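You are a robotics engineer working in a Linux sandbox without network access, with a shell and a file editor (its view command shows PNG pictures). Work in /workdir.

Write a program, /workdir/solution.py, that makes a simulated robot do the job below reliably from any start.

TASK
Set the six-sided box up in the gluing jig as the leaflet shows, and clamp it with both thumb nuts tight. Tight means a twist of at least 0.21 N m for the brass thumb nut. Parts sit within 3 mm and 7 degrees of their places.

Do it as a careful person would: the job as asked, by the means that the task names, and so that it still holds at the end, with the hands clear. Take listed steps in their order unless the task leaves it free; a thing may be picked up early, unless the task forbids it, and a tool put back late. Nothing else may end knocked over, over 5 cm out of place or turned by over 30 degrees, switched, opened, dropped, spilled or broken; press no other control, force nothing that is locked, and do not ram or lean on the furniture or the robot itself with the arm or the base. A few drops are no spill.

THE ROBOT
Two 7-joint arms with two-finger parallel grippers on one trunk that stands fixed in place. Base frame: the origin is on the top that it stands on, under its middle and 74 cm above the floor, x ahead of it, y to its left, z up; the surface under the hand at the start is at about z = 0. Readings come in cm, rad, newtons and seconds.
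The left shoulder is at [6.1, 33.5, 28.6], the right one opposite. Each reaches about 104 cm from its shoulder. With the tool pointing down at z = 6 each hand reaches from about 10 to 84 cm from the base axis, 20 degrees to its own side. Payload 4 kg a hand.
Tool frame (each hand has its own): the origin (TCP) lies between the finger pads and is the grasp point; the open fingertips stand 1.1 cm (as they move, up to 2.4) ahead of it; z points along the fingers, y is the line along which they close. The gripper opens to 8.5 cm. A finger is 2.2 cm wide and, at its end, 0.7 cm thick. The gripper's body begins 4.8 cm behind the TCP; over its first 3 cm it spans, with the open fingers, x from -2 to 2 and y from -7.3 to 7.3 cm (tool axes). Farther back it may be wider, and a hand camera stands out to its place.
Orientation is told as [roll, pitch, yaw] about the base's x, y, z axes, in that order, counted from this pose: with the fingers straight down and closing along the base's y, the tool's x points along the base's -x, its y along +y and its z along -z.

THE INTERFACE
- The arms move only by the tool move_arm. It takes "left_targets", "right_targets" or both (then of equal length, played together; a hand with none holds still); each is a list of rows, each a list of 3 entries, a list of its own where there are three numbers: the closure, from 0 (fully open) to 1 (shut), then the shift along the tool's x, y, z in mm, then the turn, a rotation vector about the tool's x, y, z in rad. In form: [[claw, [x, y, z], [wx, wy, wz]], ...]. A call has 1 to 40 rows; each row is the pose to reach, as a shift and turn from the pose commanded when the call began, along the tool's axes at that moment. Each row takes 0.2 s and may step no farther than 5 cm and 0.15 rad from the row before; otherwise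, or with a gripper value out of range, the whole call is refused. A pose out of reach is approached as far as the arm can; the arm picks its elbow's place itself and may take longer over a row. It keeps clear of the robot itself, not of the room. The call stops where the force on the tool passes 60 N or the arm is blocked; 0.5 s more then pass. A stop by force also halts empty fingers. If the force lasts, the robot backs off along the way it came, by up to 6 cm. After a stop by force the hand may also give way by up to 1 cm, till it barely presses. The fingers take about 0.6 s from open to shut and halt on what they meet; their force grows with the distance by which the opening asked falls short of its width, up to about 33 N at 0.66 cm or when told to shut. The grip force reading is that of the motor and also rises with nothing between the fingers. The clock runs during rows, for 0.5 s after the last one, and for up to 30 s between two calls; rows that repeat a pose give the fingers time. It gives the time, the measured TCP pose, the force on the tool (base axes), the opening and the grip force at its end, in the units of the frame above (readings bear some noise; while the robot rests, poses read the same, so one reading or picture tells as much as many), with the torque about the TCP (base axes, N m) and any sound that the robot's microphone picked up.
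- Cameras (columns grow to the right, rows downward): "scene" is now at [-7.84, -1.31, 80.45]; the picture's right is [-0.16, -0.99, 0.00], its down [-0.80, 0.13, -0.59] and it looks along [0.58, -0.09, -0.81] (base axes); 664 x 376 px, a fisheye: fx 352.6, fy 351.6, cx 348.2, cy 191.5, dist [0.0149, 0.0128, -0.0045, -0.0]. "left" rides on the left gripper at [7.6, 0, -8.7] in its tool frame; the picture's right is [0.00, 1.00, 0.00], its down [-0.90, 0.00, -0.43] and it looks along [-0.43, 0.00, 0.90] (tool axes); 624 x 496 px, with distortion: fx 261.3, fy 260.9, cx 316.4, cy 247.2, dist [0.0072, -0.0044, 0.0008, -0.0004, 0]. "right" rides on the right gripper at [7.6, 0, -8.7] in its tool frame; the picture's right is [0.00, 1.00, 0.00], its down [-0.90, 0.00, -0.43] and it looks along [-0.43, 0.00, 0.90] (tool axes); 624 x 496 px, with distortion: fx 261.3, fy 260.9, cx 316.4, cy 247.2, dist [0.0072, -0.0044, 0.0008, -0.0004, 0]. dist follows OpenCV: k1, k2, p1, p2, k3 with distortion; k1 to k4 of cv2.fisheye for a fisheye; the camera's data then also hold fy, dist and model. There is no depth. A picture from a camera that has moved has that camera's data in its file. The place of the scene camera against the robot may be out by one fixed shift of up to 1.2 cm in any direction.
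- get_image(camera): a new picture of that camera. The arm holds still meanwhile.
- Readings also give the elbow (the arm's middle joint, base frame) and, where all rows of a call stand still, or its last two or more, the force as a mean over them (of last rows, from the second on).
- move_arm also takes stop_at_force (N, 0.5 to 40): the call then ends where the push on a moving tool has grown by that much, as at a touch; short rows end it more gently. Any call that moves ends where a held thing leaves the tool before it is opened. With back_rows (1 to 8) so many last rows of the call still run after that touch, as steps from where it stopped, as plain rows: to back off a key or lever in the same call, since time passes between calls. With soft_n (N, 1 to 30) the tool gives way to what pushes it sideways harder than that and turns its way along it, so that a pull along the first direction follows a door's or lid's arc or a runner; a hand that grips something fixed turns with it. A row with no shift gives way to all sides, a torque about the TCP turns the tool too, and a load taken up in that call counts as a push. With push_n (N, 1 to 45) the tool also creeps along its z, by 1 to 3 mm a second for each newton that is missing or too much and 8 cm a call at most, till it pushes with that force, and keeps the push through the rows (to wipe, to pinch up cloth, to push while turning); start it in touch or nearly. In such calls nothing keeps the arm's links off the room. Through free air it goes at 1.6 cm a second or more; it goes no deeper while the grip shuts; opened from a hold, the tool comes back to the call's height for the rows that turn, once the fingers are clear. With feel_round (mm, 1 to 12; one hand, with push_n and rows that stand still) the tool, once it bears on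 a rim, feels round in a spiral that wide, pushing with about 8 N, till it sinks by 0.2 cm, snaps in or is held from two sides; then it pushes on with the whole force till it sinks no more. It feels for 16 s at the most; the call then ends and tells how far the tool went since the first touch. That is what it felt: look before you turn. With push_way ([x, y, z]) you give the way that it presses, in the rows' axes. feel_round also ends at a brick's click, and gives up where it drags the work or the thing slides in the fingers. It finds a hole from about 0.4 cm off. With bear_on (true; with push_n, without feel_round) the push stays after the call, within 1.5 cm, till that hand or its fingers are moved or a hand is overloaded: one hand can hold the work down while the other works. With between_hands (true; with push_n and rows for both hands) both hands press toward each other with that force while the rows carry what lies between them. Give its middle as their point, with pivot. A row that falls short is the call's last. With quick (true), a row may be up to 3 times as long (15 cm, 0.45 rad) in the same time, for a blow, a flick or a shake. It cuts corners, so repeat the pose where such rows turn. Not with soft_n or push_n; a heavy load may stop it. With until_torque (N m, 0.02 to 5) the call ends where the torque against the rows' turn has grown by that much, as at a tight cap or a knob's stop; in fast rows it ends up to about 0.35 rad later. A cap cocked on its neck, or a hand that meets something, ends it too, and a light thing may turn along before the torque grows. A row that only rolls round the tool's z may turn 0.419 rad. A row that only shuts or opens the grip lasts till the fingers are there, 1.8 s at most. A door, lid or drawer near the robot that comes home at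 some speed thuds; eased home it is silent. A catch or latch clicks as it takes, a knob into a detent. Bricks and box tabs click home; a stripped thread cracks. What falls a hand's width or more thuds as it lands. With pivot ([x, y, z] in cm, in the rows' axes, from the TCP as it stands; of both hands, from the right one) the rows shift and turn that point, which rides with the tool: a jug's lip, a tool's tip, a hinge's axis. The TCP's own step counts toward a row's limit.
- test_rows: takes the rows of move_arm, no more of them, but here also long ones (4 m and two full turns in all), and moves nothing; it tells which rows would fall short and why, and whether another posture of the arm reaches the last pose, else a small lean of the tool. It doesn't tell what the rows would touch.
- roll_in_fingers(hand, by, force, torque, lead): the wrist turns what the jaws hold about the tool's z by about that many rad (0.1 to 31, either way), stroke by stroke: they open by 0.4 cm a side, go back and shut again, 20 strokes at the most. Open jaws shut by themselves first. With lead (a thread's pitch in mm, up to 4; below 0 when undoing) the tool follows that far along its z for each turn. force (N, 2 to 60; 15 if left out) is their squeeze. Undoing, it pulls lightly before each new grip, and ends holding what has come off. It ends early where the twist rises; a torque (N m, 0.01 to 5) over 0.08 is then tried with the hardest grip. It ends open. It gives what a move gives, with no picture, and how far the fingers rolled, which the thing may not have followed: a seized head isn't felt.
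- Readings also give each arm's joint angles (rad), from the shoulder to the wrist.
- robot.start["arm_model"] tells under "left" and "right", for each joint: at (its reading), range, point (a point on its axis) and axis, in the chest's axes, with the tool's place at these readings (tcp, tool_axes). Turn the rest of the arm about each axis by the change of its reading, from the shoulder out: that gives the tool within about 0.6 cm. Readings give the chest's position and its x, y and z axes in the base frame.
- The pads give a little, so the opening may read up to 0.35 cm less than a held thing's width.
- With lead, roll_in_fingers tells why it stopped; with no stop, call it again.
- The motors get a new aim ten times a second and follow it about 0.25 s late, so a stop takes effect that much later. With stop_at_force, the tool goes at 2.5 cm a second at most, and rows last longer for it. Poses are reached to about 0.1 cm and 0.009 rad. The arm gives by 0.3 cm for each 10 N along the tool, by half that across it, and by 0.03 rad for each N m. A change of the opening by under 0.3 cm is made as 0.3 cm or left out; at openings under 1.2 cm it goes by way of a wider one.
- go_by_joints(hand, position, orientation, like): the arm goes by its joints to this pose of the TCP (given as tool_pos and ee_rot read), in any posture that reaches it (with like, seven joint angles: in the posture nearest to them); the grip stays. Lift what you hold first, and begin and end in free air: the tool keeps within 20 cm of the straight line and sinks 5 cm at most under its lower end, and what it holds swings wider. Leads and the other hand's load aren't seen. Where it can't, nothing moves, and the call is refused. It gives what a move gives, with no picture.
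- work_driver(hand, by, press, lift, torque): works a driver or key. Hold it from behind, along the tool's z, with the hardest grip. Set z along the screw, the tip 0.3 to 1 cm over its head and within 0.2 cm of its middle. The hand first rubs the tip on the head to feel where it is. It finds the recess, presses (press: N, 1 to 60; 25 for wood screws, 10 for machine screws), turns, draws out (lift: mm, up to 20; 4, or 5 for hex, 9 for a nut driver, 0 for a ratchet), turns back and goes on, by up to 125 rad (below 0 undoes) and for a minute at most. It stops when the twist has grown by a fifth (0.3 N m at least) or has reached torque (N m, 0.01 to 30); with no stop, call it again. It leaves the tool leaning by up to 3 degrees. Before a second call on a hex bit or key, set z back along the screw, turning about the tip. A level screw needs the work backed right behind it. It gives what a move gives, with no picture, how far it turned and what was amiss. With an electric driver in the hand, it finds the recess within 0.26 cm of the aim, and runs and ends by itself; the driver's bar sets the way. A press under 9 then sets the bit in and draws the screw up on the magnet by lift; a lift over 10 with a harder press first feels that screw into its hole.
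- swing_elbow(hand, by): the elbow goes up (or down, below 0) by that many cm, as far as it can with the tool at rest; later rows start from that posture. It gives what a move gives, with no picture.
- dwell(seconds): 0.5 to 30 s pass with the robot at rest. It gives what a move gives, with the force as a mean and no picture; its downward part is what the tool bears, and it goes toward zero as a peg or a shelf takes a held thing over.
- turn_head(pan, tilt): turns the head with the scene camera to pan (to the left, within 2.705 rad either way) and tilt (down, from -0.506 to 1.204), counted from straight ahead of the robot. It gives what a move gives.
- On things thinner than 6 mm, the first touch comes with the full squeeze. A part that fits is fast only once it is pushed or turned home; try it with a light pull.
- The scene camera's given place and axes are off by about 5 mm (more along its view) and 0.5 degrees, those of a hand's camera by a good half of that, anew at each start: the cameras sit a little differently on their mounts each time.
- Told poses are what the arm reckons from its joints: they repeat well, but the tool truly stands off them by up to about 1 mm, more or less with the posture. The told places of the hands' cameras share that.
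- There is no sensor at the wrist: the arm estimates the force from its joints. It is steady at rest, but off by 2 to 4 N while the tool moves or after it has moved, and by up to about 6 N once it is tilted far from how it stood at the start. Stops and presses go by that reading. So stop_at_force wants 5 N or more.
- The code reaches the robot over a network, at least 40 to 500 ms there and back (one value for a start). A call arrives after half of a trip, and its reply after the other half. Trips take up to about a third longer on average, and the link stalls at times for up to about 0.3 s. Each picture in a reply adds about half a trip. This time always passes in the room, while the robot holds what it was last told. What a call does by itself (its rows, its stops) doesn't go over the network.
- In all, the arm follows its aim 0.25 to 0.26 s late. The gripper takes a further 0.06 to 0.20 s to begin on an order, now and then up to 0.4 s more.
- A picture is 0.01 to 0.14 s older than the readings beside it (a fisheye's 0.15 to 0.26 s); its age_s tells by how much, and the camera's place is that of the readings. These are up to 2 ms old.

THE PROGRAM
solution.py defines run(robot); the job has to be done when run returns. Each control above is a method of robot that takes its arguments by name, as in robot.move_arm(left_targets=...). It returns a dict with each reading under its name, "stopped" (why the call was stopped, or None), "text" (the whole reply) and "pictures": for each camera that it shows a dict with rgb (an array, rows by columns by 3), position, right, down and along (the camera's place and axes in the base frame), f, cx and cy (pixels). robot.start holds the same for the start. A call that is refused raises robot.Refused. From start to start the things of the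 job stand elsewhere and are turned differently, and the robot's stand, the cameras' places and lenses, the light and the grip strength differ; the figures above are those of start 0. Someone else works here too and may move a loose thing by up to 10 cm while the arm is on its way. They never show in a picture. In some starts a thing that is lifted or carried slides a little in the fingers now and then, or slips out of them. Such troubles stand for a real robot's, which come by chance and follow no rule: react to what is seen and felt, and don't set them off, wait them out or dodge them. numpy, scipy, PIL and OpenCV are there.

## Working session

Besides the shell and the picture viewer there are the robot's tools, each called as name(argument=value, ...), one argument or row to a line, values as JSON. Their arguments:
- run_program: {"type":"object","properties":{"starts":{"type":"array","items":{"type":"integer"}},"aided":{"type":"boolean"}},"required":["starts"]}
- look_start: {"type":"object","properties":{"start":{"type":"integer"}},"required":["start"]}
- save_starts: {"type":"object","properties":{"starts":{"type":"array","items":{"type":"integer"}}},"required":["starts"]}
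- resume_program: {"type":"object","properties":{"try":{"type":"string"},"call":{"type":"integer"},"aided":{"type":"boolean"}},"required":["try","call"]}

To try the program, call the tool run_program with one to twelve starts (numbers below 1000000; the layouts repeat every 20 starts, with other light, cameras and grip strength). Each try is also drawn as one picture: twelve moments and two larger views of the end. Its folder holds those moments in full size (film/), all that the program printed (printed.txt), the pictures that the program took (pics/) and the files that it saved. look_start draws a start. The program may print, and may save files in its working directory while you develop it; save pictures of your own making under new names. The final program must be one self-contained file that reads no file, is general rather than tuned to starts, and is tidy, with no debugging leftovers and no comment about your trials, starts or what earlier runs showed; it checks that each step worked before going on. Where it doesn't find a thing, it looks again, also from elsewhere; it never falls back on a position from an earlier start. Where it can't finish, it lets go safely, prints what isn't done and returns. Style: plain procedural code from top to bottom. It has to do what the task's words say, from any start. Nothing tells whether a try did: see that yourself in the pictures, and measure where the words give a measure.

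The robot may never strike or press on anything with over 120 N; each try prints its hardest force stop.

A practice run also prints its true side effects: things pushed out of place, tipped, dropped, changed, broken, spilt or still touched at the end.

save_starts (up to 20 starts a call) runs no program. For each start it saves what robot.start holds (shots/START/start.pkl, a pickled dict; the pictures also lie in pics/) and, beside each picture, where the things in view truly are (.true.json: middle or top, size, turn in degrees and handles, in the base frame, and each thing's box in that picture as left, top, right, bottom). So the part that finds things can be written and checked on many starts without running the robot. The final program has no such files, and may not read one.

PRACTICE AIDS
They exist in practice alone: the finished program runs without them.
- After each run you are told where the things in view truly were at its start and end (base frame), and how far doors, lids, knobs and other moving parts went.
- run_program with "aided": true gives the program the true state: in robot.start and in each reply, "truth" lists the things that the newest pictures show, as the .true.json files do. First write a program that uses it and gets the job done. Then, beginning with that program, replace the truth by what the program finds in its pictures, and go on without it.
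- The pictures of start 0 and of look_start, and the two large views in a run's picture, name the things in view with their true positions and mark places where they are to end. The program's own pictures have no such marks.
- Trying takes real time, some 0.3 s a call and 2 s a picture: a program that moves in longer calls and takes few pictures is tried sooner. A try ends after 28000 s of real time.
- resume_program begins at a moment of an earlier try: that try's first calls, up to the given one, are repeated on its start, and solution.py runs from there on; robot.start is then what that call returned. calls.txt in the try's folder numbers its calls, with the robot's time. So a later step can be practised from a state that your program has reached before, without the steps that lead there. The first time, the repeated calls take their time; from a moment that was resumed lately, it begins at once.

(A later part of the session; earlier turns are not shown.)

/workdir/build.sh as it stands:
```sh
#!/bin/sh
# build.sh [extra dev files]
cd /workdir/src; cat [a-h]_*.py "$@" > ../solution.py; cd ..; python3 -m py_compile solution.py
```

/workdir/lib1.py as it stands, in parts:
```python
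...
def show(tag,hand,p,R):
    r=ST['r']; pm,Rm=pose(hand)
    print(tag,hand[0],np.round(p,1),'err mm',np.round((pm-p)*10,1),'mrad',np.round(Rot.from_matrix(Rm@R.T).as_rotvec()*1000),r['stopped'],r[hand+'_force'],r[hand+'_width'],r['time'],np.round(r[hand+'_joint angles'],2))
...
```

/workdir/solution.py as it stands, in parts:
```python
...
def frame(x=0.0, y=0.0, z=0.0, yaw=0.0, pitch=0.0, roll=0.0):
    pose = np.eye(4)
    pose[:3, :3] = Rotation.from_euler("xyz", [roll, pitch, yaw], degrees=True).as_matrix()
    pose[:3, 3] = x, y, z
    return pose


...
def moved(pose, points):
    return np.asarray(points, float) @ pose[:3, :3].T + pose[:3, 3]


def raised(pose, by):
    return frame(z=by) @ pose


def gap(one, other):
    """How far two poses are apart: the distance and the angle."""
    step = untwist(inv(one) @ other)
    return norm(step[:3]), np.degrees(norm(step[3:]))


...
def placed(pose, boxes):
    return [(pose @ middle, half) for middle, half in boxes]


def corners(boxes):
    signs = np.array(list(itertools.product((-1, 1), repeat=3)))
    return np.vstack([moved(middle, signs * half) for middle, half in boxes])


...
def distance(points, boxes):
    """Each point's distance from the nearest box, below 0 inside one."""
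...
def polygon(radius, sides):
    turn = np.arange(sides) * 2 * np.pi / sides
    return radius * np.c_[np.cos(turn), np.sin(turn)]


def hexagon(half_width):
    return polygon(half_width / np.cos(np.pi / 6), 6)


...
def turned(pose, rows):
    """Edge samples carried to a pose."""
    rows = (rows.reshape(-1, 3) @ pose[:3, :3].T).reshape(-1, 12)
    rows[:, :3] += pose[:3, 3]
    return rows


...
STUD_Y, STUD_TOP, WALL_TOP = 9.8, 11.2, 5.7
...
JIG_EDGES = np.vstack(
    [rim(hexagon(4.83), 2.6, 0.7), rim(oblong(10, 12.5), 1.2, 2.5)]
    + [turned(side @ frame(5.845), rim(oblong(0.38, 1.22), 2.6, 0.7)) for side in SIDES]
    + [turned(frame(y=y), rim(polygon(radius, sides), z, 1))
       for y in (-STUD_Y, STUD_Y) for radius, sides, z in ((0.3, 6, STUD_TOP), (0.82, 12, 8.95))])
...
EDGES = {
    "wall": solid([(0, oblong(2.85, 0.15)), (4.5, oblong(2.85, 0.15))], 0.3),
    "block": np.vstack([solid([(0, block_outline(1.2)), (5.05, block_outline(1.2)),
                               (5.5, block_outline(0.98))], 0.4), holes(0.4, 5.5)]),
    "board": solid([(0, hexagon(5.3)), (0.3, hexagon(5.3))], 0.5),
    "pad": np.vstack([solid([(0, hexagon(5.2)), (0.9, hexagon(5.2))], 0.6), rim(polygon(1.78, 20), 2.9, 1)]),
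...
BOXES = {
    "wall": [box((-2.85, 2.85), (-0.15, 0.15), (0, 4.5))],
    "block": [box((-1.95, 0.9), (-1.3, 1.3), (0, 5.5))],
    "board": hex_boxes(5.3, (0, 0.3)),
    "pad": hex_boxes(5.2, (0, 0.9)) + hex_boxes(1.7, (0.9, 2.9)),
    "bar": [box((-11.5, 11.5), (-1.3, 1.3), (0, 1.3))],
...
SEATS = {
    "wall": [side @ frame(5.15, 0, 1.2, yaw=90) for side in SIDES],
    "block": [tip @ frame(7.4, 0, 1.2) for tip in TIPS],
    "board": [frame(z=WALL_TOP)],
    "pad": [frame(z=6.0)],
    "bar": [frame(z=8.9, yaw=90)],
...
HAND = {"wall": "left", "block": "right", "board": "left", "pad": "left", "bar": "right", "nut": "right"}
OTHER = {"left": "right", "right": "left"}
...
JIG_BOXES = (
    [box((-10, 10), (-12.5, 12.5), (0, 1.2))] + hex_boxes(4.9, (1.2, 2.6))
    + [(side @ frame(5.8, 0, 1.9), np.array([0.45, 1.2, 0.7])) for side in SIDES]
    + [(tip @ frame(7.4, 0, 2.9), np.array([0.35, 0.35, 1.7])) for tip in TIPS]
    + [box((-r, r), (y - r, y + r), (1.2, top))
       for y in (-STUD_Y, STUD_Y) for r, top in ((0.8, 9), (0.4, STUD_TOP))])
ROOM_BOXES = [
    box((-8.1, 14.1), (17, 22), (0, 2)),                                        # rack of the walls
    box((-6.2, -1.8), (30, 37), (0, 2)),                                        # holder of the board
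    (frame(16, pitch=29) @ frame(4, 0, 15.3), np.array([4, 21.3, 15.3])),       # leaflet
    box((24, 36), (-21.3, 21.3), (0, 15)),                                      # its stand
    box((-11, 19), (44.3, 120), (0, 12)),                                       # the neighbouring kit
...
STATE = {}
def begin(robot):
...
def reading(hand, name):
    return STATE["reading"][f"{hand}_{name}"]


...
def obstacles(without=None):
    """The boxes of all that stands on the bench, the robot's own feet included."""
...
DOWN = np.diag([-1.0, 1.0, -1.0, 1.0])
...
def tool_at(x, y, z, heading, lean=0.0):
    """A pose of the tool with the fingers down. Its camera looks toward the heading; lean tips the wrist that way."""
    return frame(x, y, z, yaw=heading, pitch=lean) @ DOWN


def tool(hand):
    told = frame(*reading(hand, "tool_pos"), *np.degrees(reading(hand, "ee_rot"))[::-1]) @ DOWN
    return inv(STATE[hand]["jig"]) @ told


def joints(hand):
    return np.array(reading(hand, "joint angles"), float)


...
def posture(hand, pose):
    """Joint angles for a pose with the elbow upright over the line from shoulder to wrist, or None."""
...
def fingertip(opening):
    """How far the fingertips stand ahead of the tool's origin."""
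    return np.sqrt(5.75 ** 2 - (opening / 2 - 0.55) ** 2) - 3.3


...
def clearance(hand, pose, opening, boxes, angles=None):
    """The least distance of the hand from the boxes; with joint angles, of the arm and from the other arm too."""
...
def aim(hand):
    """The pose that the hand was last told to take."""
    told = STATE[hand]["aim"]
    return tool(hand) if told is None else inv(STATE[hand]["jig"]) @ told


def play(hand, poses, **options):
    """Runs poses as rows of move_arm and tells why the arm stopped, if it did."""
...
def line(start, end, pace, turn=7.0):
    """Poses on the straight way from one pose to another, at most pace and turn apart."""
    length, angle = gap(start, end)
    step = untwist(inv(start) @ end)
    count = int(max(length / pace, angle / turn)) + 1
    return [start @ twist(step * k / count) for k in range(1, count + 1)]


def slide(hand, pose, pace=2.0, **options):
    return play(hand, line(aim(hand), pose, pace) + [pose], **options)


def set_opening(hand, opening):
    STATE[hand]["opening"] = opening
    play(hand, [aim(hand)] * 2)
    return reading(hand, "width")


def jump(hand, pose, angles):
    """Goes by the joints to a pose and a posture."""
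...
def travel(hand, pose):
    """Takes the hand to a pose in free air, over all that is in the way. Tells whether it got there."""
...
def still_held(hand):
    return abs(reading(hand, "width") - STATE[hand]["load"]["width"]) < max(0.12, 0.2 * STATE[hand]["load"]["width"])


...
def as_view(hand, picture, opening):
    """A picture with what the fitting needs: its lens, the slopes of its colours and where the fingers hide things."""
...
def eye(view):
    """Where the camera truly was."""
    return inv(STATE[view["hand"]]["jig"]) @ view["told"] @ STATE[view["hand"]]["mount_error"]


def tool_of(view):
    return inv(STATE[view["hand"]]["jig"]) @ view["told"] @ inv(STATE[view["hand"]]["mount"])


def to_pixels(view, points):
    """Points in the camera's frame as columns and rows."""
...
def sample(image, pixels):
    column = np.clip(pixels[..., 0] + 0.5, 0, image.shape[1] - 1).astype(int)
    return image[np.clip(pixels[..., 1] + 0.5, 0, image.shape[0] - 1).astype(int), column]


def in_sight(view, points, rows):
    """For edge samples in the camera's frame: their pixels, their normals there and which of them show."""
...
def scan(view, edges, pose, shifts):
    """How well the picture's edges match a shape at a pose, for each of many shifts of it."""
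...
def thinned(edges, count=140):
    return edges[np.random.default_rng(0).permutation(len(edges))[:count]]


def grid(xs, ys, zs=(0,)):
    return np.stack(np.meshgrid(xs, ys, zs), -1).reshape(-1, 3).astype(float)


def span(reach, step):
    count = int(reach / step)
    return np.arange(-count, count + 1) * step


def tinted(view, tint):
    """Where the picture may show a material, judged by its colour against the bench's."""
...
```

View /workdir/v/a.png

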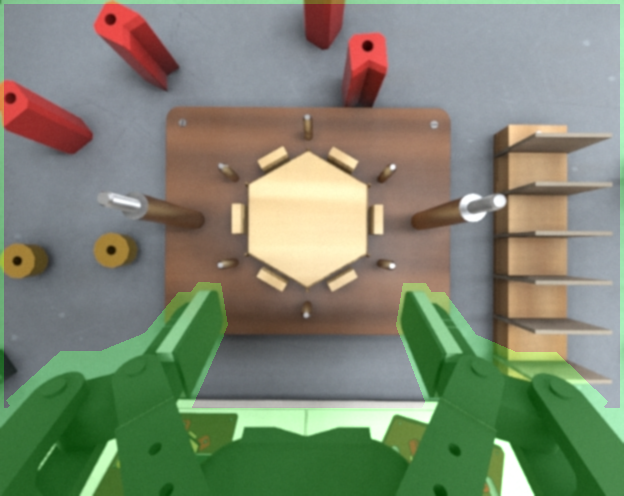

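```bash
cd /workdir/src; cat > d_find.py <<'E'


# ---------------------------------------------------------------- finding the jig and the parts

TINT = {"wall": "card", "block": "red", "board": "card", "pad": "wood", "bar": "green", "nut": "brass"}
# Points of a part that have its colour, from wherever they are seen.
CORE = {
    "wall": grid([0, -2, 2], [0], [3.2, 4]),
    "block": grid([-0.3], [0], [2.75, 1, 4.5]),
    "board": np.vstack([(0, 0, 0.15), np.c_[hexagon(3.3), np.full(6, 0.15)]]),
    "pad": np.vstack([(0, 0, 0.9), np.c_[hexagon(3.9), np.full(6, 0.9)]]),
    "bar": grid([0, -4, 4, -8, 8], [0], [0.9]),
    "nut": grid([0, -0.9, 0.9], [0], [1.2]),
}
BENCH_AREA = (-42, 36), (-62, 44)
# How a part stands to begin with: its pose, its possible turns and where on the bench it may be.
STANDS = {
    "wall": [(frame(z=0.6), [90], ((-8, 14), (17, 22)))],
    "block": [(frame(), range(0, 360, 10), BENCH_AREA)],
    "board": [(frame(z=5.9, roll=90), [90], ((-6, -2), (30, 37)))],
    "pad": [(frame(), range(0, 60, 3), BENCH_AREA)],
    "bar": [(frame(), np.arange(0, 180, 1.5), BENCH_AREA)],
    "nut": [(frame(), [0], BENCH_AREA)],
}
ON_BENCH = (0.4, 0.4, 0.02, 0.2, 0.2, 8)


def middle_of(kind, pose):
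    return (pose @ BOXES[kind][0][0])[:3, 3]


def bench_colour(view):
    """The commonest colour of a picture taken from above."""
    colours = cv2.GaussianBlur(view["image"], (0, 0), 2)[view["free"] > 100][::7]
    hues = np.diff(np.log(colours + 4), axis=1)
    counts, *bins = np.histogram2d(*hues.T, bins=np.arange(-0.6, 0.6, 0.01))
    peak = np.unravel_index(cv2.GaussianBlur(counts, (0, 0), 1.5).argmax(), counts.shape)
    return np.median(colours[norm(hues - [bins[0][peak[0]], bins[1][peak[1]]] - 0.005, axis=1) < 0.04], axis=0)


def candidates(view, edges, tint, core, stands, within=None):
    """Poses at which a shape has the right colour, the best match of edges first."""
    into_camera, mask, edges = inv(eye(view)), tinted(view, tint), thinned(edges)

    def has_tint(points, unseen):
        pixels = to_pixels(view, moved(into_camera, points))
        return np.where(sample(view["free"], pixels) > 100, sample(mask, pixels), unseen)

    found = []
    for stand, turns, (xs, ys) in stands:
        stand = frame(*-moved(stand, core[0])[:2]) @ stand
        places = grid(np.arange(*xs, 0.25), np.arange(*ys, 0.25))
        if within is not None:
            places = places[norm(places[:, :2] - within[0][:2], axis=1) < within[1]]
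        places = places[has_tint(places + moved(stand, core[0]), False)]
        for turn in turns:
            pose, shifts = frame(yaw=turn) @ stand, places
            for point in moved(pose, core[1:]):
                shifts = shifts[has_tint(shifts + point, True)]
            if len(shifts):
                scores = scan(view, edges, pose, shifts)
                found += [(scores[k], frame(*shifts[k]) @ pose) for k in np.argsort(-scores)[:40] if scores[k] > 0.2]
    return sorted(found, key=lambda one: -one[0])


def overlap(kind, one, other):
    return distance(moved(one, CORE[kind]), placed(other, BOXES[kind])).min() < 0.8


def spot(view, kind, stands, within=None):
    """The parts of a kind that a picture shows, each with the share of its edges that was found."""
    tried, found = [], []
    for _, guess in candidates(view, EDGES[kind], TINT[kind], CORE[kind], stands, within):
        if len(tried) >= 30:
            break
        if any(gap(guess, one) < (0.7, 0) and gap(guess, one)[1] < 25 for one in tried):
            continue
        if sum(overlap(kind, guess, one) for one in tried) >= 3:
            continue
        tried.append(guess)
        pose, support, _ = fit([view], EDGES[kind], guess, ON_BENCH)
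        if support > 0.55 and distance(middle_of(kind, pose)[None], ROOM_BOXES[2:] + JIG_BOXES)[0] > 0:
            found.append((support, pose))
    parts = []
    for support, pose in sorted(found, key=lambda one: -one[0]):
        if not any(overlap(kind, pose, other) for _, other in parts):
            parts.append((support, pose))
    return parts


def share_in_sight(view, kind, pose):
    rows = turned(inv(eye(view)) @ pose, EDGES[kind])
    _, _, shown, facing = in_sight(view, rows[:, :3], rows)
    return shown.sum() / max(facing.sum(), 1)


def take_stock(view, kinds, within=None):
    """Brings the list of loose parts up to date with a picture."""
    for kind in kinds:
        seen = [pose for _, pose in spot(view, kind, STANDS[kind], within)
                if not any(overlap(kind, pose, one) for one in STATE["seated"][kind].values())]
        kept = [pose for pose in STATE["loose"][kind] if not any(overlap(kind, pose, one) for one in seen)]
        STATE["loose"][kind] = kept + seen


def sighting(hand, target, away, headings, lean, below=12.0):
    """A pose from which the camera sees a point that far off and that many degrees from the tool's axis."""
    sight = STATE[hand]["mount"][:3, 3] + away * np.array([-np.sin(np.radians(below)), 0, np.cos(np.radians(below))])
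    for heading in headings:
        pose = tool_at(*target, heading, lean) @ frame(*-sight)
        angles = posture(hand, pose)
        if angles is not None and clearance(hand, pose, 8.5, obstacles(), angles) > 1.5:
            return pose
    return None


def park(hand):
    """Takes a hand up and out of the other's way."""
    side = 1 if hand == "left" else -1
    pose = inv(STATE[hand]["jig"]) @ tool_at(32, 36 * side, 33, 180)
    return gap(tool(hand), pose)[0] < 1 or travel(hand, pose) or jump(hand, pose, posture(hand, pose)) is None


def find_jig(hand):
    """Looks for the jig from above, from one place after another, and gives its pose."""
    side = 1 if hand == "left" else -1
    core = np.vstack([(0, 0, 2.6), np.c_[hexagon(3.5), np.full(6, 2.6)]])
    for x, y in ((36, 5 * side), (28, -10 * side), (42, 20 * side), (44, -10 * side)):
        pose = sighting(hand, (x, y, 0), 43, (180, 225, 135), 10, 15)
        if pose is None or not travel(hand, pose):
            continue
        view = look(hand)
        STATE[hand]["bench_colour"] = bench_colour(view)
        stands = [(frame(), range(-90, 90, 3), ((10, 70), (-40, 40)))]
        for _, guess in candidates(view, JIG_EDGES, "wood", core, stands)[:1]:
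            jig, support, _ = fit([view], JIG_EDGES, guess, (0.5, 0.5, 0.4, 0.4, 0.4, 3))
            if support > 0.6:
                return frame(*jig[:2, 3], yaw=np.degrees(np.arctan2(jig[1, 0], jig[0, 0])))
    return None


def calibrate(hand):
    """Views the jig from all round to learn both where it is and how the camera truly sits on the hand."""
    side = 1 if hand == "left" else -1
    if STATE[hand]["bench_colour"] is None:
        pose = sighting(hand, (-8, 0, 0), 38, (180, 225, 135), 10, 15)
        if pose is None or not travel(hand, pose):
            return False
        STATE[hand]["bench_colour"] = bench_colour(look(hand))
    views = []
    for heading, lean, away in ((180, 0, 23), (90, -20, 26), (10, 0, 23), (-80, 0, 23), (-150, 20, 23)):
        pose = sighting(hand, (0, 0, 2), away, side * (heading + np.array([0, 20, -20, 40, -40])), lean)
        if pose is not None and travel(hand, pose):
            views.append(look(hand))
    if len(views) < 3:
        return False
    jig = np.eye(4)
    for slack, reaches in (((1, 1, 0.1, 0.05, 0.05, 2), (9, 7, 5, 3)), ((1, 1, 0.05, 0.05, 0.05, 2), (3, 2, 1.5, 1.5))):
        jig, support, change = fit(views, JIG_EDGES, jig, slack, reaches=reaches, mount_slack=(0.4,) * 6)
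        STATE[hand]["mount_error"] = STATE[hand]["mount_error"] @ change
    STATE[hand]["jig"] = STATE[hand]["jig"] @ jig
    return support > 0.6


LOOKOUTS = {"left": [(3, 22, 27), (10, 32, 32), (-6, 26, 30), (18, 28, 30), (-18, 15, 34)],
            "right": [(-12, -20, 38), (8, -36, 38), (-12, -46, 36), (-20, 2, 34), (20, -42, 32), (-26, -18, 30),
                      (-26, -48, 30), (4, -12, 30)]}


def missing(kind):
    return len(SEATS[kind]) - len(STATE["seated"][kind]) - len(STATE["loose"][kind])


def survey(hand, kinds):
    """Looks over the bench from one place after another till all the loose parts of these kinds are found."""
    park(OTHER[hand])
    set_opening(hand, 8.5)
    for kind in kinds:
        STATE["loose"][kind] = []
    for x, y, away in LOOKOUTS[hand]:
        pose = sighting(hand, (x, y, 0), away, (180, 210, 150, 240, 120, 270, 90, 0), 5, 15)
        if pose is not None and travel(hand, pose):
            take_stock(look(hand), kinds)
        if all(missing(kind) <= 0 for kind in kinds):
            return
E
cat > e_move.py <<'E'


# ---------------------------------------------------------------- picking up and setting down

def grip_at(point, heading, lean, depth, width):
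    """A way to hold a part: the tool's pose in the part's frame, with the point that deep between the fingertips."""
    return {"tool": tool_at(*point, heading, lean) @ frame(z=depth - fingertip(width)), "width": width,
            "cost": abs(lean) / 20}


def low_grip(x, heading, lean, width, foot):
    """A grip whose lowest finger corner stands at a given height."""
    return grip_at((x, 0, foot + 1.1 * abs(np.sin(np.radians(lean)))), heading, lean, 0, width)


LEANS = (0, 10, -10, 20, -20, 30, -30, 40, -40)
GRIPS = {
    "wall": [dict(grip_at((x, 0, 3.7), heading, lean, 0.8, 0.3), cost=abs(lean) / 20 + abs(x) / 3)
             for x in (0, -1.4, 1.4) for heading in (0, 180) for lean in LEANS[:7]],
    "block": [grip_at((-0.45, 0, 4.5), heading, lean, 0.9, 2.6) for heading in (0, 180) for lean in LEANS],
    "board": [dict(one, tool=frame(0, 0, 0.15, roll=-90) @ one["tool"])
              for one in (grip_at((0, 0, 5.3), heading, 0, 1.8, 0.3) for heading in (0, 180))],
    "pad": [low_grip(0, heading, lean, 3.55, 1.2) for heading in range(0, 360, 30) for lean in LEANS[:5]],
    "bar": [dict(low_grip(x, heading, lean, 2.6, 0.25), cost=abs(lean) / 15 + abs(x) / 1.5)
            for x in (0, -1.5, 1.5, -3, 3) for heading in (0, 180) for lean in LEANS[:7]],
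    "nut": [low_grip(0, heading, 0, 2.95, 0.35) for heading in range(0, 360, 30)],
}
SYMMETRIES = {
    "wall": [frame(), frame(yaw=180)],
    "block": [frame()],
    "board": [frame(yaw=yaw) @ side for yaw in range(0, 360, 60) for side in (frame(), frame(z=0.3, roll=180))],
    "pad": [frame(yaw=yaw) for yaw in range(0, 360, 60)],
    "bar": [frame(), frame(yaw=180)],
    "nut": [frame(yaw=yaw) for yaw in range(0, 360, 30)],
}
SPARE = 1.4         # how much wider than a part the fingers open around it
HOVER = 7.0         # how high over its grip the hand takes its last look


def reach_cost(hand, pose, width, boxes):
    """What speaks against coming straight down to a pose, or None where it can't be done."""
    low, high = posture(hand, pose), posture(hand, raised(pose, HOVER))
    if low is None or high is None or np.abs(low - high).max() > 0.7:
        return None
    least = min(clearance(hand, raised(pose, lift), width + SPARE, boxes, low if lift == 0 else None)
                for lift in (0, 1.5, 3, 5, HOVER))
    if least < 0.1:
        return None
    return 6 * max(0, 0.9 - least) + 3 * max(0, abs(low[6]) - 2.3) + 0.05 * abs(low[6] - joints(hand)[6])


def plan(kind, parts, goals, grips):
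    """The best part to take, the grip to take it with and the goal to bring it to, or None."""
    hand, best, arrivals = HAND[kind], None, {}
    for grip in sorted(grips, key=lambda one: one["cost"]):
        if best and grip["cost"] > best["cost"]:
            break
        for part in parts:
            pose = part @ grip["tool"]
            if pose[2, 2] > -0.6 or abs(pose[2, 1]) > 0.3:
                continue
            cost = reach_cost(hand, pose, grip["width"], obstacles(without=part))
            if cost is None:
                continue
            for number, (goal, extra) in enumerate(goals):
                key = id(grip), number
                if key not in arrivals:
                    at = goal @ grip["tool"]
                    arrivals[key] = None if at[2, 2] > -0.6 else reach_cost(hand, at, grip["width"], obstacles())
                if arrivals[key] is not None:
                    total = grip["cost"] + cost + arrivals[key] + extra
                    if best is None or total < best["cost"]:
                        best = {"cost": total, "part": part, "grip": grip, "goal": goal}
    return best


def forget(kind, part):
    STATE["loose"][kind] = [one for one in STATE["loose"][kind] if one is not part]


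def look_again(view, kind, part):
    """The pose of a loose part in a close picture, or None if it is no longer about there."""
    scores = scan(view, thinned(EDGES[kind]), part, shifts := grid(span(0.5, 0.1), span(0.5, 0.1)))
    guess = frame(*shifts[np.argmax(scores - 0.1 * norm(shifts, axis=1))]) @ part
    pose, support, _ = fit([view], EDGES[kind], guess, ON_BENCH)
    return pose if support > 0.55 else None


def pick(kind, part, grip):
    """Looks at a part from close by, grips it and lifts it. Tells whether it is in the hand."""
    hand = HAND[kind]
    if not travel(hand, raised(part @ grip["tool"], HOVER)):
        forget(kind, part)
        return False
    view = look(hand)
    found = look_again(view, kind, part)
    forget(kind, part)
    if found is None:
        take_stock(view, [kind], (middle_of(kind, part), 14))
        return False
    pose = found @ grip["tool"]
    set_opening(hand, grip["width"] + SPARE)
    if slide(hand, raised(pose, HOVER - 2)) or slide(hand, pose, 0.5, stop_at_force=10):
        slide(hand, raised(pose, HOVER))
        return False
    width = set_opening(hand, 0)
    if not -0.3 < width - grip["width"] < 0.2 or width < 0.1:
        set_opening(hand, grip["width"] + SPARE)
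        slide(hand, raised(pose, HOVER))
        return False
    offset = (inv(pose) @ tool(hand))[:3, 3] * [1, 0, 1]
    STATE[hand]["load"] = {"kind": kind, "width": width, "grip": frame(*-offset) @ inv(grip["tool"])}
    slide(hand, raised(pose, 2), 0.7)
    slide(hand, raised(pose, HOVER))
    return still_held(hand)


def watch_pose():
    """Where the right camera sees, face on, what the left hand holds up over the jig."""
    return sighting("right", (0, 0, 15), 32, (90, 100, 110), -30, 38)


def measure_grip(hand, view):
    """Finds how the part now sits in the fingers, where it may have slid. Tells whether it was found."""
    load = STATE[hand]["load"]
    edges, at = EDGES[load["kind"]], tool_of(view) if view["hand"] == hand else tool(hand)
    pivot, expected = at @ frame(z=1.5), at @ load["grip"]
    turn = 6 if load["kind"] == "pad" else 0.5
    pose, support, _ = fit([view], edges, expected, (0.3, 0.05, 0.3, 0.5, 3, turn), pivot)
    if support < 0.75:
        shifts = grid(span(1.2, 0.1), [0], span(1.6, 0.1)) @ at[:3, :3].T
        guesses = []
        for tilt in span(24, 2):
            tilted = pivot @ frame(pitch=tilt) @ inv(pivot) @ expected
            scores = scan(view, thinned(edges), tilted, shifts)
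            guesses.append((scores.max(), frame(*shifts[scores.argmax()]) @ tilted))
        for _, guess in sorted(guesses, key=lambda one: -one[0])[:3]:
            other, better, _ = fit([view], edges, guess, (0.3, 0.05, 0.3, 0.5, 3, turn), pivot)
            if better > support + 0.03:
                pose, support = other, better
    if support < 0.5:
        return False
    load["grip"] = inv(at) @ pose
    return True


def holding(hand, part):
    """The tool's pose that brings the held part to a pose."""
    return part @ inv(STATE[hand]["load"]["grip"])


def short_of(hand, goal):
    """How far the held part stands above its goal."""
    return tool(hand)[2, 3] - holding(hand, goal)[2, 3]


def let_go(hand, rise=HOVER):
    load, STATE[hand]["load"] = STATE[hand]["load"], None
    set_opening(hand, load["width"] + SPARE)
    slide(hand, raised(aim(hand), rise))


def lower_into(hand, goal, outward, entry):
    """Brings the held part down beside its seat, in to the entry and then home. Tells whether it got there."""
    above = raised(goal, entry + 0.3)
    if slide(hand, holding(hand, frame(*0.45 * outward) @ raised(above, 1.5)), 1.5) or \
            slide(hand, holding(hand, frame(*0.45 * outward) @ above), 0.5, stop_at_force=10):
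        return False
    for nudge in [(0, 0)] + list(polygon(0.13, 6)):
        shift = frame(*0.03 * outward) @ frame(*nudge)
        slide(hand, holding(hand, shift @ above), 0.3, stop_at_force=10)
        slide(hand, holding(hand, shift @ raised(goal, -0.04)), 0.2, stop_at_force=10)
        if not still_held(hand):
            return False
        if short_of(hand, goal) < 0.2:
            return True
        slide(hand, raised(aim(hand), entry + 0.3 - short_of(hand, goal)), 0.4)
    return False
E
cat > f_job.py <<'E'


# ---------------------------------------------------------------- the leaflet's steps

# How far above its seat a part begins to enter it.
ENTRY = {"wall": 1.4, "block": 3.4, "pad": 0.7, "bar": 2.3, "nut": 1.0}
BOARD_SIDE, BOARD_SLOPE = 30, 52


def show_to_watcher(goal):
    """Holds the left hand's thin part up over the jig and measures its grip with the right camera."""
    heading = np.degrees(np.arctan2(*holding("left", goal)[1::-1, 0]))
    upright = STATE["left"]["load"]["upright"]
    for turn in sorted((0, 180), key=lambda one: -np.cos(np.radians(heading - one))):
        pose = frame(yaw=turn) @ tool_at(0, 0, 0, 180, upright[0])
        pose = raised(pose, 13 - corners(placed(pose @ STATE["left"]["load"]["grip"],
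                                                BOXES[STATE["left"]["load"]["kind"]]))[:, 2].min())
        if travel("left", pose):
            return measure_grip("left", look("right"))
    return False


def lean_of(pose):
    return np.degrees(np.arcsin(pose[2, 0]))


def check_seat(view, kind, seat):
    """The part's pose if the picture shows it in its seat, else None."""
    pose, support, _ = fit([view], EDGES[kind], seat, (0.2, 0.2, 0.15, 2, 2, 4))
    off = norm(middle_of(kind, pose) - middle_of(kind, seat)), gap(pose, seat)[1]
    return pose if support > 0.5 and off[0] < 0.27 and off[1] < 6 else None


def set_part(kind, number):
    """One try at bringing a loose part to a seat. Tells whether it sits there."""
    hand, seat = HAND[kind], SEATS[kind][number]
    move = plan(kind, STATE["loose"][kind], [(seat @ turn, 0) for turn in SYMMETRIES[kind]], GRIPS[kind])
    if move is None or not pick(kind, move["part"], move["grip"]):
        return False
    goal = move["goal"]
    STATE[hand]["load"]["upright"] = (lean_of(tool(hand)),)
    outward = seat[:3, 3] * [1, 1, 0] / norm(seat[:2, 3]) if kind in ("wall", "block") else np.zeros(3)
    if kind == "wall" and not show_to_watcher(goal):
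        return False
    over = frame(*0.45 * outward) @ raised(goal, HOVER if kind in ("wall", "block") else 5)
    if not travel(hand, holding(hand, over)):
        return False
    if kind != "wall" and not measure_grip(hand, look(hand)):
        return False
    if not lower_into(hand, goal, outward, ENTRY[kind]):
        return False
    if kind == "nut":
        screw_down(hand)
    let_go(hand)
    set_opening(hand, 8.5)
    found = check_seat(look(hand), kind, goal)
    if found is not None:
        STATE["seated"][kind][number] = found
    return found is not None


def screw_down(hand):
    for _ in range(6):
        command("roll_in_fingers", hand=hand, by=20, force=15, torque=0.3, lead=1.25)
        print(STATE["reading"]["text"])
        STATE[hand].update(aim=None, astray=True)


def board_leaning(slope, foot):
    """The board's pose as it leans at a slope on the far wall, with its foot that far from the jig's middle."""
    return frame(yaw=BOARD_SIDE) @ frame(-foot, 0, WALL_TOP, pitch=-slope) @ frame(5.3, yaw=90)


def lay_board():
    """Stands the board on the far wall and lowers it like a lid on the lower finger."""
    hand, start = "left", board_leaning(BOARD_SLOPE, 5.05)
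    move = plan("board", STATE["loose"]["board"], [(start @ turn, 0) for turn in SYMMETRIES["board"]], GRIPS["board"])
    if move is None or not pick("board", move["part"], move["grip"]):
        return False
    goal = move["goal"]
    STATE[hand]["load"]["upright"] = (0,)
    if not show_to_watcher(goal) or not travel(hand, holding(hand, raised(goal, 6))):
        return False
    slide(hand, holding(hand, raised(goal, 1.5)), 1)
    slide(hand, holding(hand, raised(goal, 0.03)), 0.2, stop_at_force=7)
    if short_of(hand, goal) > 0.3:
        return False
    look("right")
    STATE[hand]["load"], opening = None, 2.4
    set_opening(hand, opening)
    look("right")
    side, pose = frame(yaw=BOARD_SIDE), aim(hand)
    lower = -np.sign(pose[2, 1])
    poses = []
    for share in np.linspace(0, 1, 36)[1:]:
        slope = np.radians(np.interp(share, [0, 1], [BOARD_SLOPE - 6, 4.5]))
        edge = moved(side, (10.6 * np.cos(slope) - np.interp(share, [0, 1], [5.1, 5.33]), 0, WALL_TOP + 10.6 * np.sin(slope)))
        rest = np.array([0, lower * opening / 2, fingertip(opening) - np.interp(share, [0, 1], [1.7, 0.3])])
        poses.append(frame(*edge - moved(pose, rest)) @ pose)
    play(hand, line(pose, poses[0], 0.3) + poses[:18], stop_at_force=10)
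    look("right")
    play(hand, poses[18:], stop_at_force=10)
    look("right")
    slide(hand, frame(*moved(side, (1.5, 0, 0))) @ aim(hand), 0.2)
    slide(hand, raised(aim(hand), HOVER))
    set_opening(hand, 8.5)
    travel(hand, sighting(hand, (0, 0, 6), 20, (120, 150, 180, 90), 0))
    found = check_seat(look(hand), "board", SEATS["board"][0])
    if found is not None:
        STATE["seated"]["board"][0] = found
    return found is not None


def set_up():
    """Finds the jig and calibrates both cameras on it. Tells whether that worked."""
    for hand in OTHER:
        pose = tool_at(32, 36 if hand == "left" else -36, 33, 180)
        jump(hand, pose, posture(hand, pose))
    jig = find_jig("left")
    if jig is None:
        return False
    for hand in OTHER:
        STATE[hand]["jig"] = jig
    STATE["jig_known"] = True
    return calibrate("left") and park("left") and calibrate("right")


def do_step(kind):
    hand = HAND[kind]
    kinds = [one for one in SEATS if HAND[one] == hand and len(STATE["seated"][one]) < len(SEATS[one])]
    for number in range(len(SEATS[kind])):
        if not STATE["loose"][kind]:
            survey(hand, kinds)
        if kind in ("wall", "board"):
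            if gap(tool("right"), watch_pose())[0] > 1:
                park("left")
                set_opening("right", 8.5)
                travel("right", watch_pose())
        else:
            park(OTHER[hand])
        if not (lay_board() if kind == "board" else set_part(kind, number)):
            return False
    return True


def run(robot):
    begin(robot)
    if not set_up():
        print("Not done: the jig was not found.")
        return
    for kind in SEATS:
        if not do_step(kind):
            print("Not done:", kind)
            return
    park("right")
E
cat > dev.py <<'E'


# ---- dev only
import pickle, time, os
np.set_printoptions(precision=2, suppress=True, linewidth=200)
DEV = {"calls": 0, "log": [], "npic": 0, "t0": time.process_time(), "truth": {}}
def _p6(T):
    e = Rotation.from_matrix(T[:3, :3]).as_euler("xyz", degrees=True)
    return "(%.2f %.2f %.2f | %.1f %.1f %.1f)" % (*T[:3, 3], *e)
def _say(*a):
    print("[%d %.0fs]" % (DEV["calls"], STATE["reading"]["time"]), *a)
def _snap():
    return {k: v for k, v in STATE.items() if k != "robot"}
def _wrap(name, show):
    inner = globals()[name]
    def outer(*a, **k):
        out = inner(*a, **k)
        text = show(out, *a, **k)
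        if text: _say(name, text)
        return out
    globals()[name] = outer
def _truth(r):
    for t in r.get("truth") or []:
        pass
    if r.get("truth"): DEV["truth"] = r["truth"]
_command = command
def command(control, **arguments):
    out = _command(control, **arguments)
    if not (out or "").startswith("refused"): DEV["calls"] += 1
    r = STATE["reading"]
    h = arguments.get("hand") or ("left" if "left_targets" in arguments else "right")
    DEV["log"].append((DEV["calls"], control, {k: v for k, v in arguments.items() if "targets" not in k}, r["time"], h, _p6(tool(h)), r[h + "_force"], r[h + "_width"], np.round(r[h + "_joint angles"], 2).tolist(), out))
    extra = [l for l in r["text"].split("\n") if not l.startswith(("time", "left_", "right_", "chest", "head", "left joints", "right joints", "truth"))]
    if out or extra or control == "go_by_joints": _say(control, h, _p6(tool(h)), r[h + "_force"], r[h + "_width"], out, extra)
    return out
def look(hand):
    r = STATE["robot"].get_image(camera=hand)
    DEV["calls"] += 1; DEV["npic"] += 1
    _truth(r)
    v = as_view(hand, r["pictures"][hand], reading(hand, "width"))
    v["n"] = DEV["npic"]
    os.makedirs("views", exist_ok=True)
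    pic = {k: x for k, x in r["pictures"][hand].items() if k != "rgb"}
    pickle.dump((hand, pic, reading(hand, "width"), _snap(), r.get("truth")), open("views/%03d.pkl" % v["n"], "wb")) if False else None
    DEV.setdefault("views", []).append(pickle.dumps((v["n"], hand, pic, reading(hand, "width"), _snap(), r.get("truth"))))
    return v
_fit = fit
def fit(views, edges, pose, *a, **k):
    out = _fit(views, edges, pose, *a, **k)
    DEV["last"] = (views[0].get("n"), out[1], out[0], pose)
    return out
def _last(): return "pic %s support %.2f at %s" % (DEV["last"][0], DEV["last"][1], _p6(DEV["last"][2]))
_wrap("find_jig", lambda o, h: _last())
_wrap("calibrate", lambda o, h: "%s %s %s jig %s mount %s" % (h, o, _last(), _p6(STATE[h]["jig"]), _p6(STATE[h]["mount_error"])))
_wrap("spot", lambda o, v, kind, *a: "pic %s %s %s" % (v.get("n"), kind, " ".join("%.2f%s" % (s, _p6(p)) for s, p in o)) if o else "")
_wrap("plan", lambda o, kind, *a: "%s cost %.1f part %s grip %s" % (kind, o["cost"], _p6(o["part"]), _p6(o["grip"]["tool"] @ DOWN)) if o else kind + " NONE")
_wrap("look_again", lambda o, v, kind, part: "%s %s moved %.2f %.1f" % (kind, _last(), *gap(part, DEV["last"][2])))
_wrap("pick", lambda o, kind, *a: "%s %s width %.2f" % (kind, o, reading(HAND[kind], "width")))
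_wrap("travel", lambda o, h, p: "" if o else "FAILED %s to %s" % (h, _p6(p)))
_wrap("lower_into", lambda o, h, goal, *a: "%s off %s force %s" % (o, _p6(inv(goal) @ tool(h) @ STATE[h]["load"]["grip"]), reading(h, "force")))
_wrap("check_seat", lambda o, v, kind, seat: "%s %s %s off %s" % (kind, o is not None, _last(), _p6(inv(seat) @ DEV["last"][2])))
_measure = measure_grip
def measure_grip(hand, view):
    before = STATE[hand]["load"]["grip"]
    out = _measure(hand, view)
    _say("measure_grip", out, "pic", view.get("n"), "support %.2f" % DEV["last"][1], "change in part frame", _p6(inv(before) @ STATE[hand]["load"]["grip"]))
    return out
_do_step = do_step
def do_step(kind):
    DEV.setdefault("marks", {})[kind] = pickle.dumps((DEV["calls"], _snap()))
    _say("STEP", kind)
    return _do_step(kind)
_run = run
def run(robot):
    try:
        _run(robot)
    finally:
        _say("cpu %.0f" % (time.process_time() - DEV["t0"]))
        pickle.dump({k: DEV.get(k) for k in ("log", "views", "marks")}, open("dev.pkl", "wb"))
E
sed -i '/os.makedirs("views"/d; /views\/%03d.pkl/d' dev.py
cd ..; ./build.sh; cat > t2.py <<'E'
import pickle,time,types,sys,json,glob
from solution import *
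np.set_printoptions(precision=2,suppress=True,linewidth=150)
def p6(T):
    e = Rotation.from_matrix(T[:3, :3]).as_euler("xyz", degrees=True)
    return "(%.1f %.1f %.0f)" % (*T[:2, 3], e[2])
NAME={'small wall board':'wall','red corner block':'block','six-sided bottom board':'board','pressing pad':'pad','green clamp bar':'bar','brass thumb nut':'nut'}
def truth(s):
    seen={}
    for f in glob.glob(f'shots/{s}/pics/*.true.json'):
        for t in json.load(open(f))['things']: seen[(t['name'],tuple(t['centre']))]=t
    b=[t for t in seen.values() if t['name'].startswith('six')][0]['centre']; J=frame(b[0]+4,b[1]-33.5)
    L={k:[] for k in SEATS}
    for t in seen.values():
        k=NAME.get(t['name'])
        if not k: continue
        T=inv(J)@frame(*t['centre'][:2],yaw=t['yaw'])
        L[k].append(T@{'wall':frame(z=.6),'block':frame(.52),'pad':frame(yaw=30),'board':frame(z=5.9,yaw=90,roll=90)@frame(z=-.15)}.get(k,frame()))
    return J,L
if __name__=='__main__':
  for s in map(int,sys.argv[1:]):
    d=pickle.load(open(f'shots/{s}/start.pkl','rb')); begin(types.SimpleNamespace(start=d))
    J,L=truth(s)
    for h in ('left','right'):
        v=as_view(h,d['pictures'][h],8.5); STATE[h]['bench_colour']=bench_colour(v)
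        core = np.vstack([(0, 0, 2.6), np.c_[hexagon(3.5), np.full(6, 2.6)]]); t=time.time()
        c=candidates(v,JIG_EDGES,'wood',core,[(frame(), range(-90, 90, 3), ((10, 70), (-40, 40)))])
        if c:
            jig,sup,_=fit([v],JIG_EDGES,c[0][1],(0.5, 0.5, 0.4, 0.4, 0.4, 3)); print(s,h,STATE[h]['bench_colour'],'jig',p6(inv(J)@jig),round(c[0][0],2),round(sup,2),round(time.time()-t,1))
        STATE[h]['jig']=J
        for k in SEATS:
            if HAND[k]!=h: continue
            t=time.time(); o=spot(v,k,STANDS[k]); txt=''
            for sup,p in o:
                e=min([(gap(p,q@sy)[0]+gap(p,q@sy)[1]/30,q@sy) for q in L[k] for sy in SYMMETRIES[k]] or [(99,p)],key=lambda a:a[0])
                txt+=' %.2f'%sup+('' if e[0]<1.2 else '!'+p6(p))
            print('    ',k,len(o),txt,'t=%.1f'%(time.time()-t))
E
python3 t2.py 0 1 2 3
```

```text
0 left [106.56 112.06 118.92] jig (-0.3 -0.0 -0) 0.72 0.96 0.5
     wall 7  1.00 0.78 0.78 0.74 0.74 0.69 0.67!(10.0 19.1 94) t=0.1
     board 1  0.96 t=0.0
     pad 1  0.93 t=0.5
0 right [106.46 112.18 117.88] jig (0.0 -0.4 -0) 0.75 0.89 0.7
     block 6  0.89 0.83 0.72 0.72 0.66 0.61 t=2.3
     bar 1  0.99 t=0.2
     nut 2  0.82!(2.6 -17.1 2) 0.80 t=0.1
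1 left [124.61 135.26 145.02] jig (0.2 0.4 -0) 0.76 0.94 0.6
     wall 6  0.96 0.94 0.84 0.84 0.75 0.64 t=0.1
     board 1  0.82 t=0.0
     pad 1  0.88 t=0.5
1 right [117.17 123.3  129.7 ] jig (-0.3 0.2 0) 0.84 0.99 1.0
     block 6  0.95 0.92 0.90 0.90 0.78 0.77 t=2.6
     bar 2  0.96 0.58!(28.1 -22.6 173) t=0.5
     nut 2  0.84 0.68!(10.0 34.2 -0) t=0.1
2 left [113.25 117.64 123.28] jig (-0.2 -0.3 -0) 0.74 0.93 0.8
     wall 5  0.86 0.83 0.73 0.72 0.61 t=0.1
     board 1  0.95 t=0.0
     pad 1  0.87 t=0.4
2 right [85.93 84.39 84.71] jig (-0.4 -0.6 -0) 0.75 0.98 1.7
     block 6  0.89 0.82 0.81 0.81 0.81 0.78 t=2.7
     bar 1  0.78 t=0.3
     nut 2  0.89!(2.2 -21.0 1) 0.87!(0.9 -34.0 -3) t=0.0
3 left [116.73 127.71 137.21] jig (0.1 0.4 -0) 0.72 0.9 0.7
     wall 3  0.70 0.58 0.58 t=0.1
     board 1  0.88 t=0.0
     pad 1  0.78 t=0.5
3 right [100.55 105.79 109.7 ] jig (0.2 -0.4 -0) 0.78 0.98 1.3
     block 5  0.91 0.82 0.80 0.73 0.72 t=2.2
     bar 1  0.99 t=0.5
     nut 2  0.93 0.77!(-8.1 -47.0 -2) t=0.1
```

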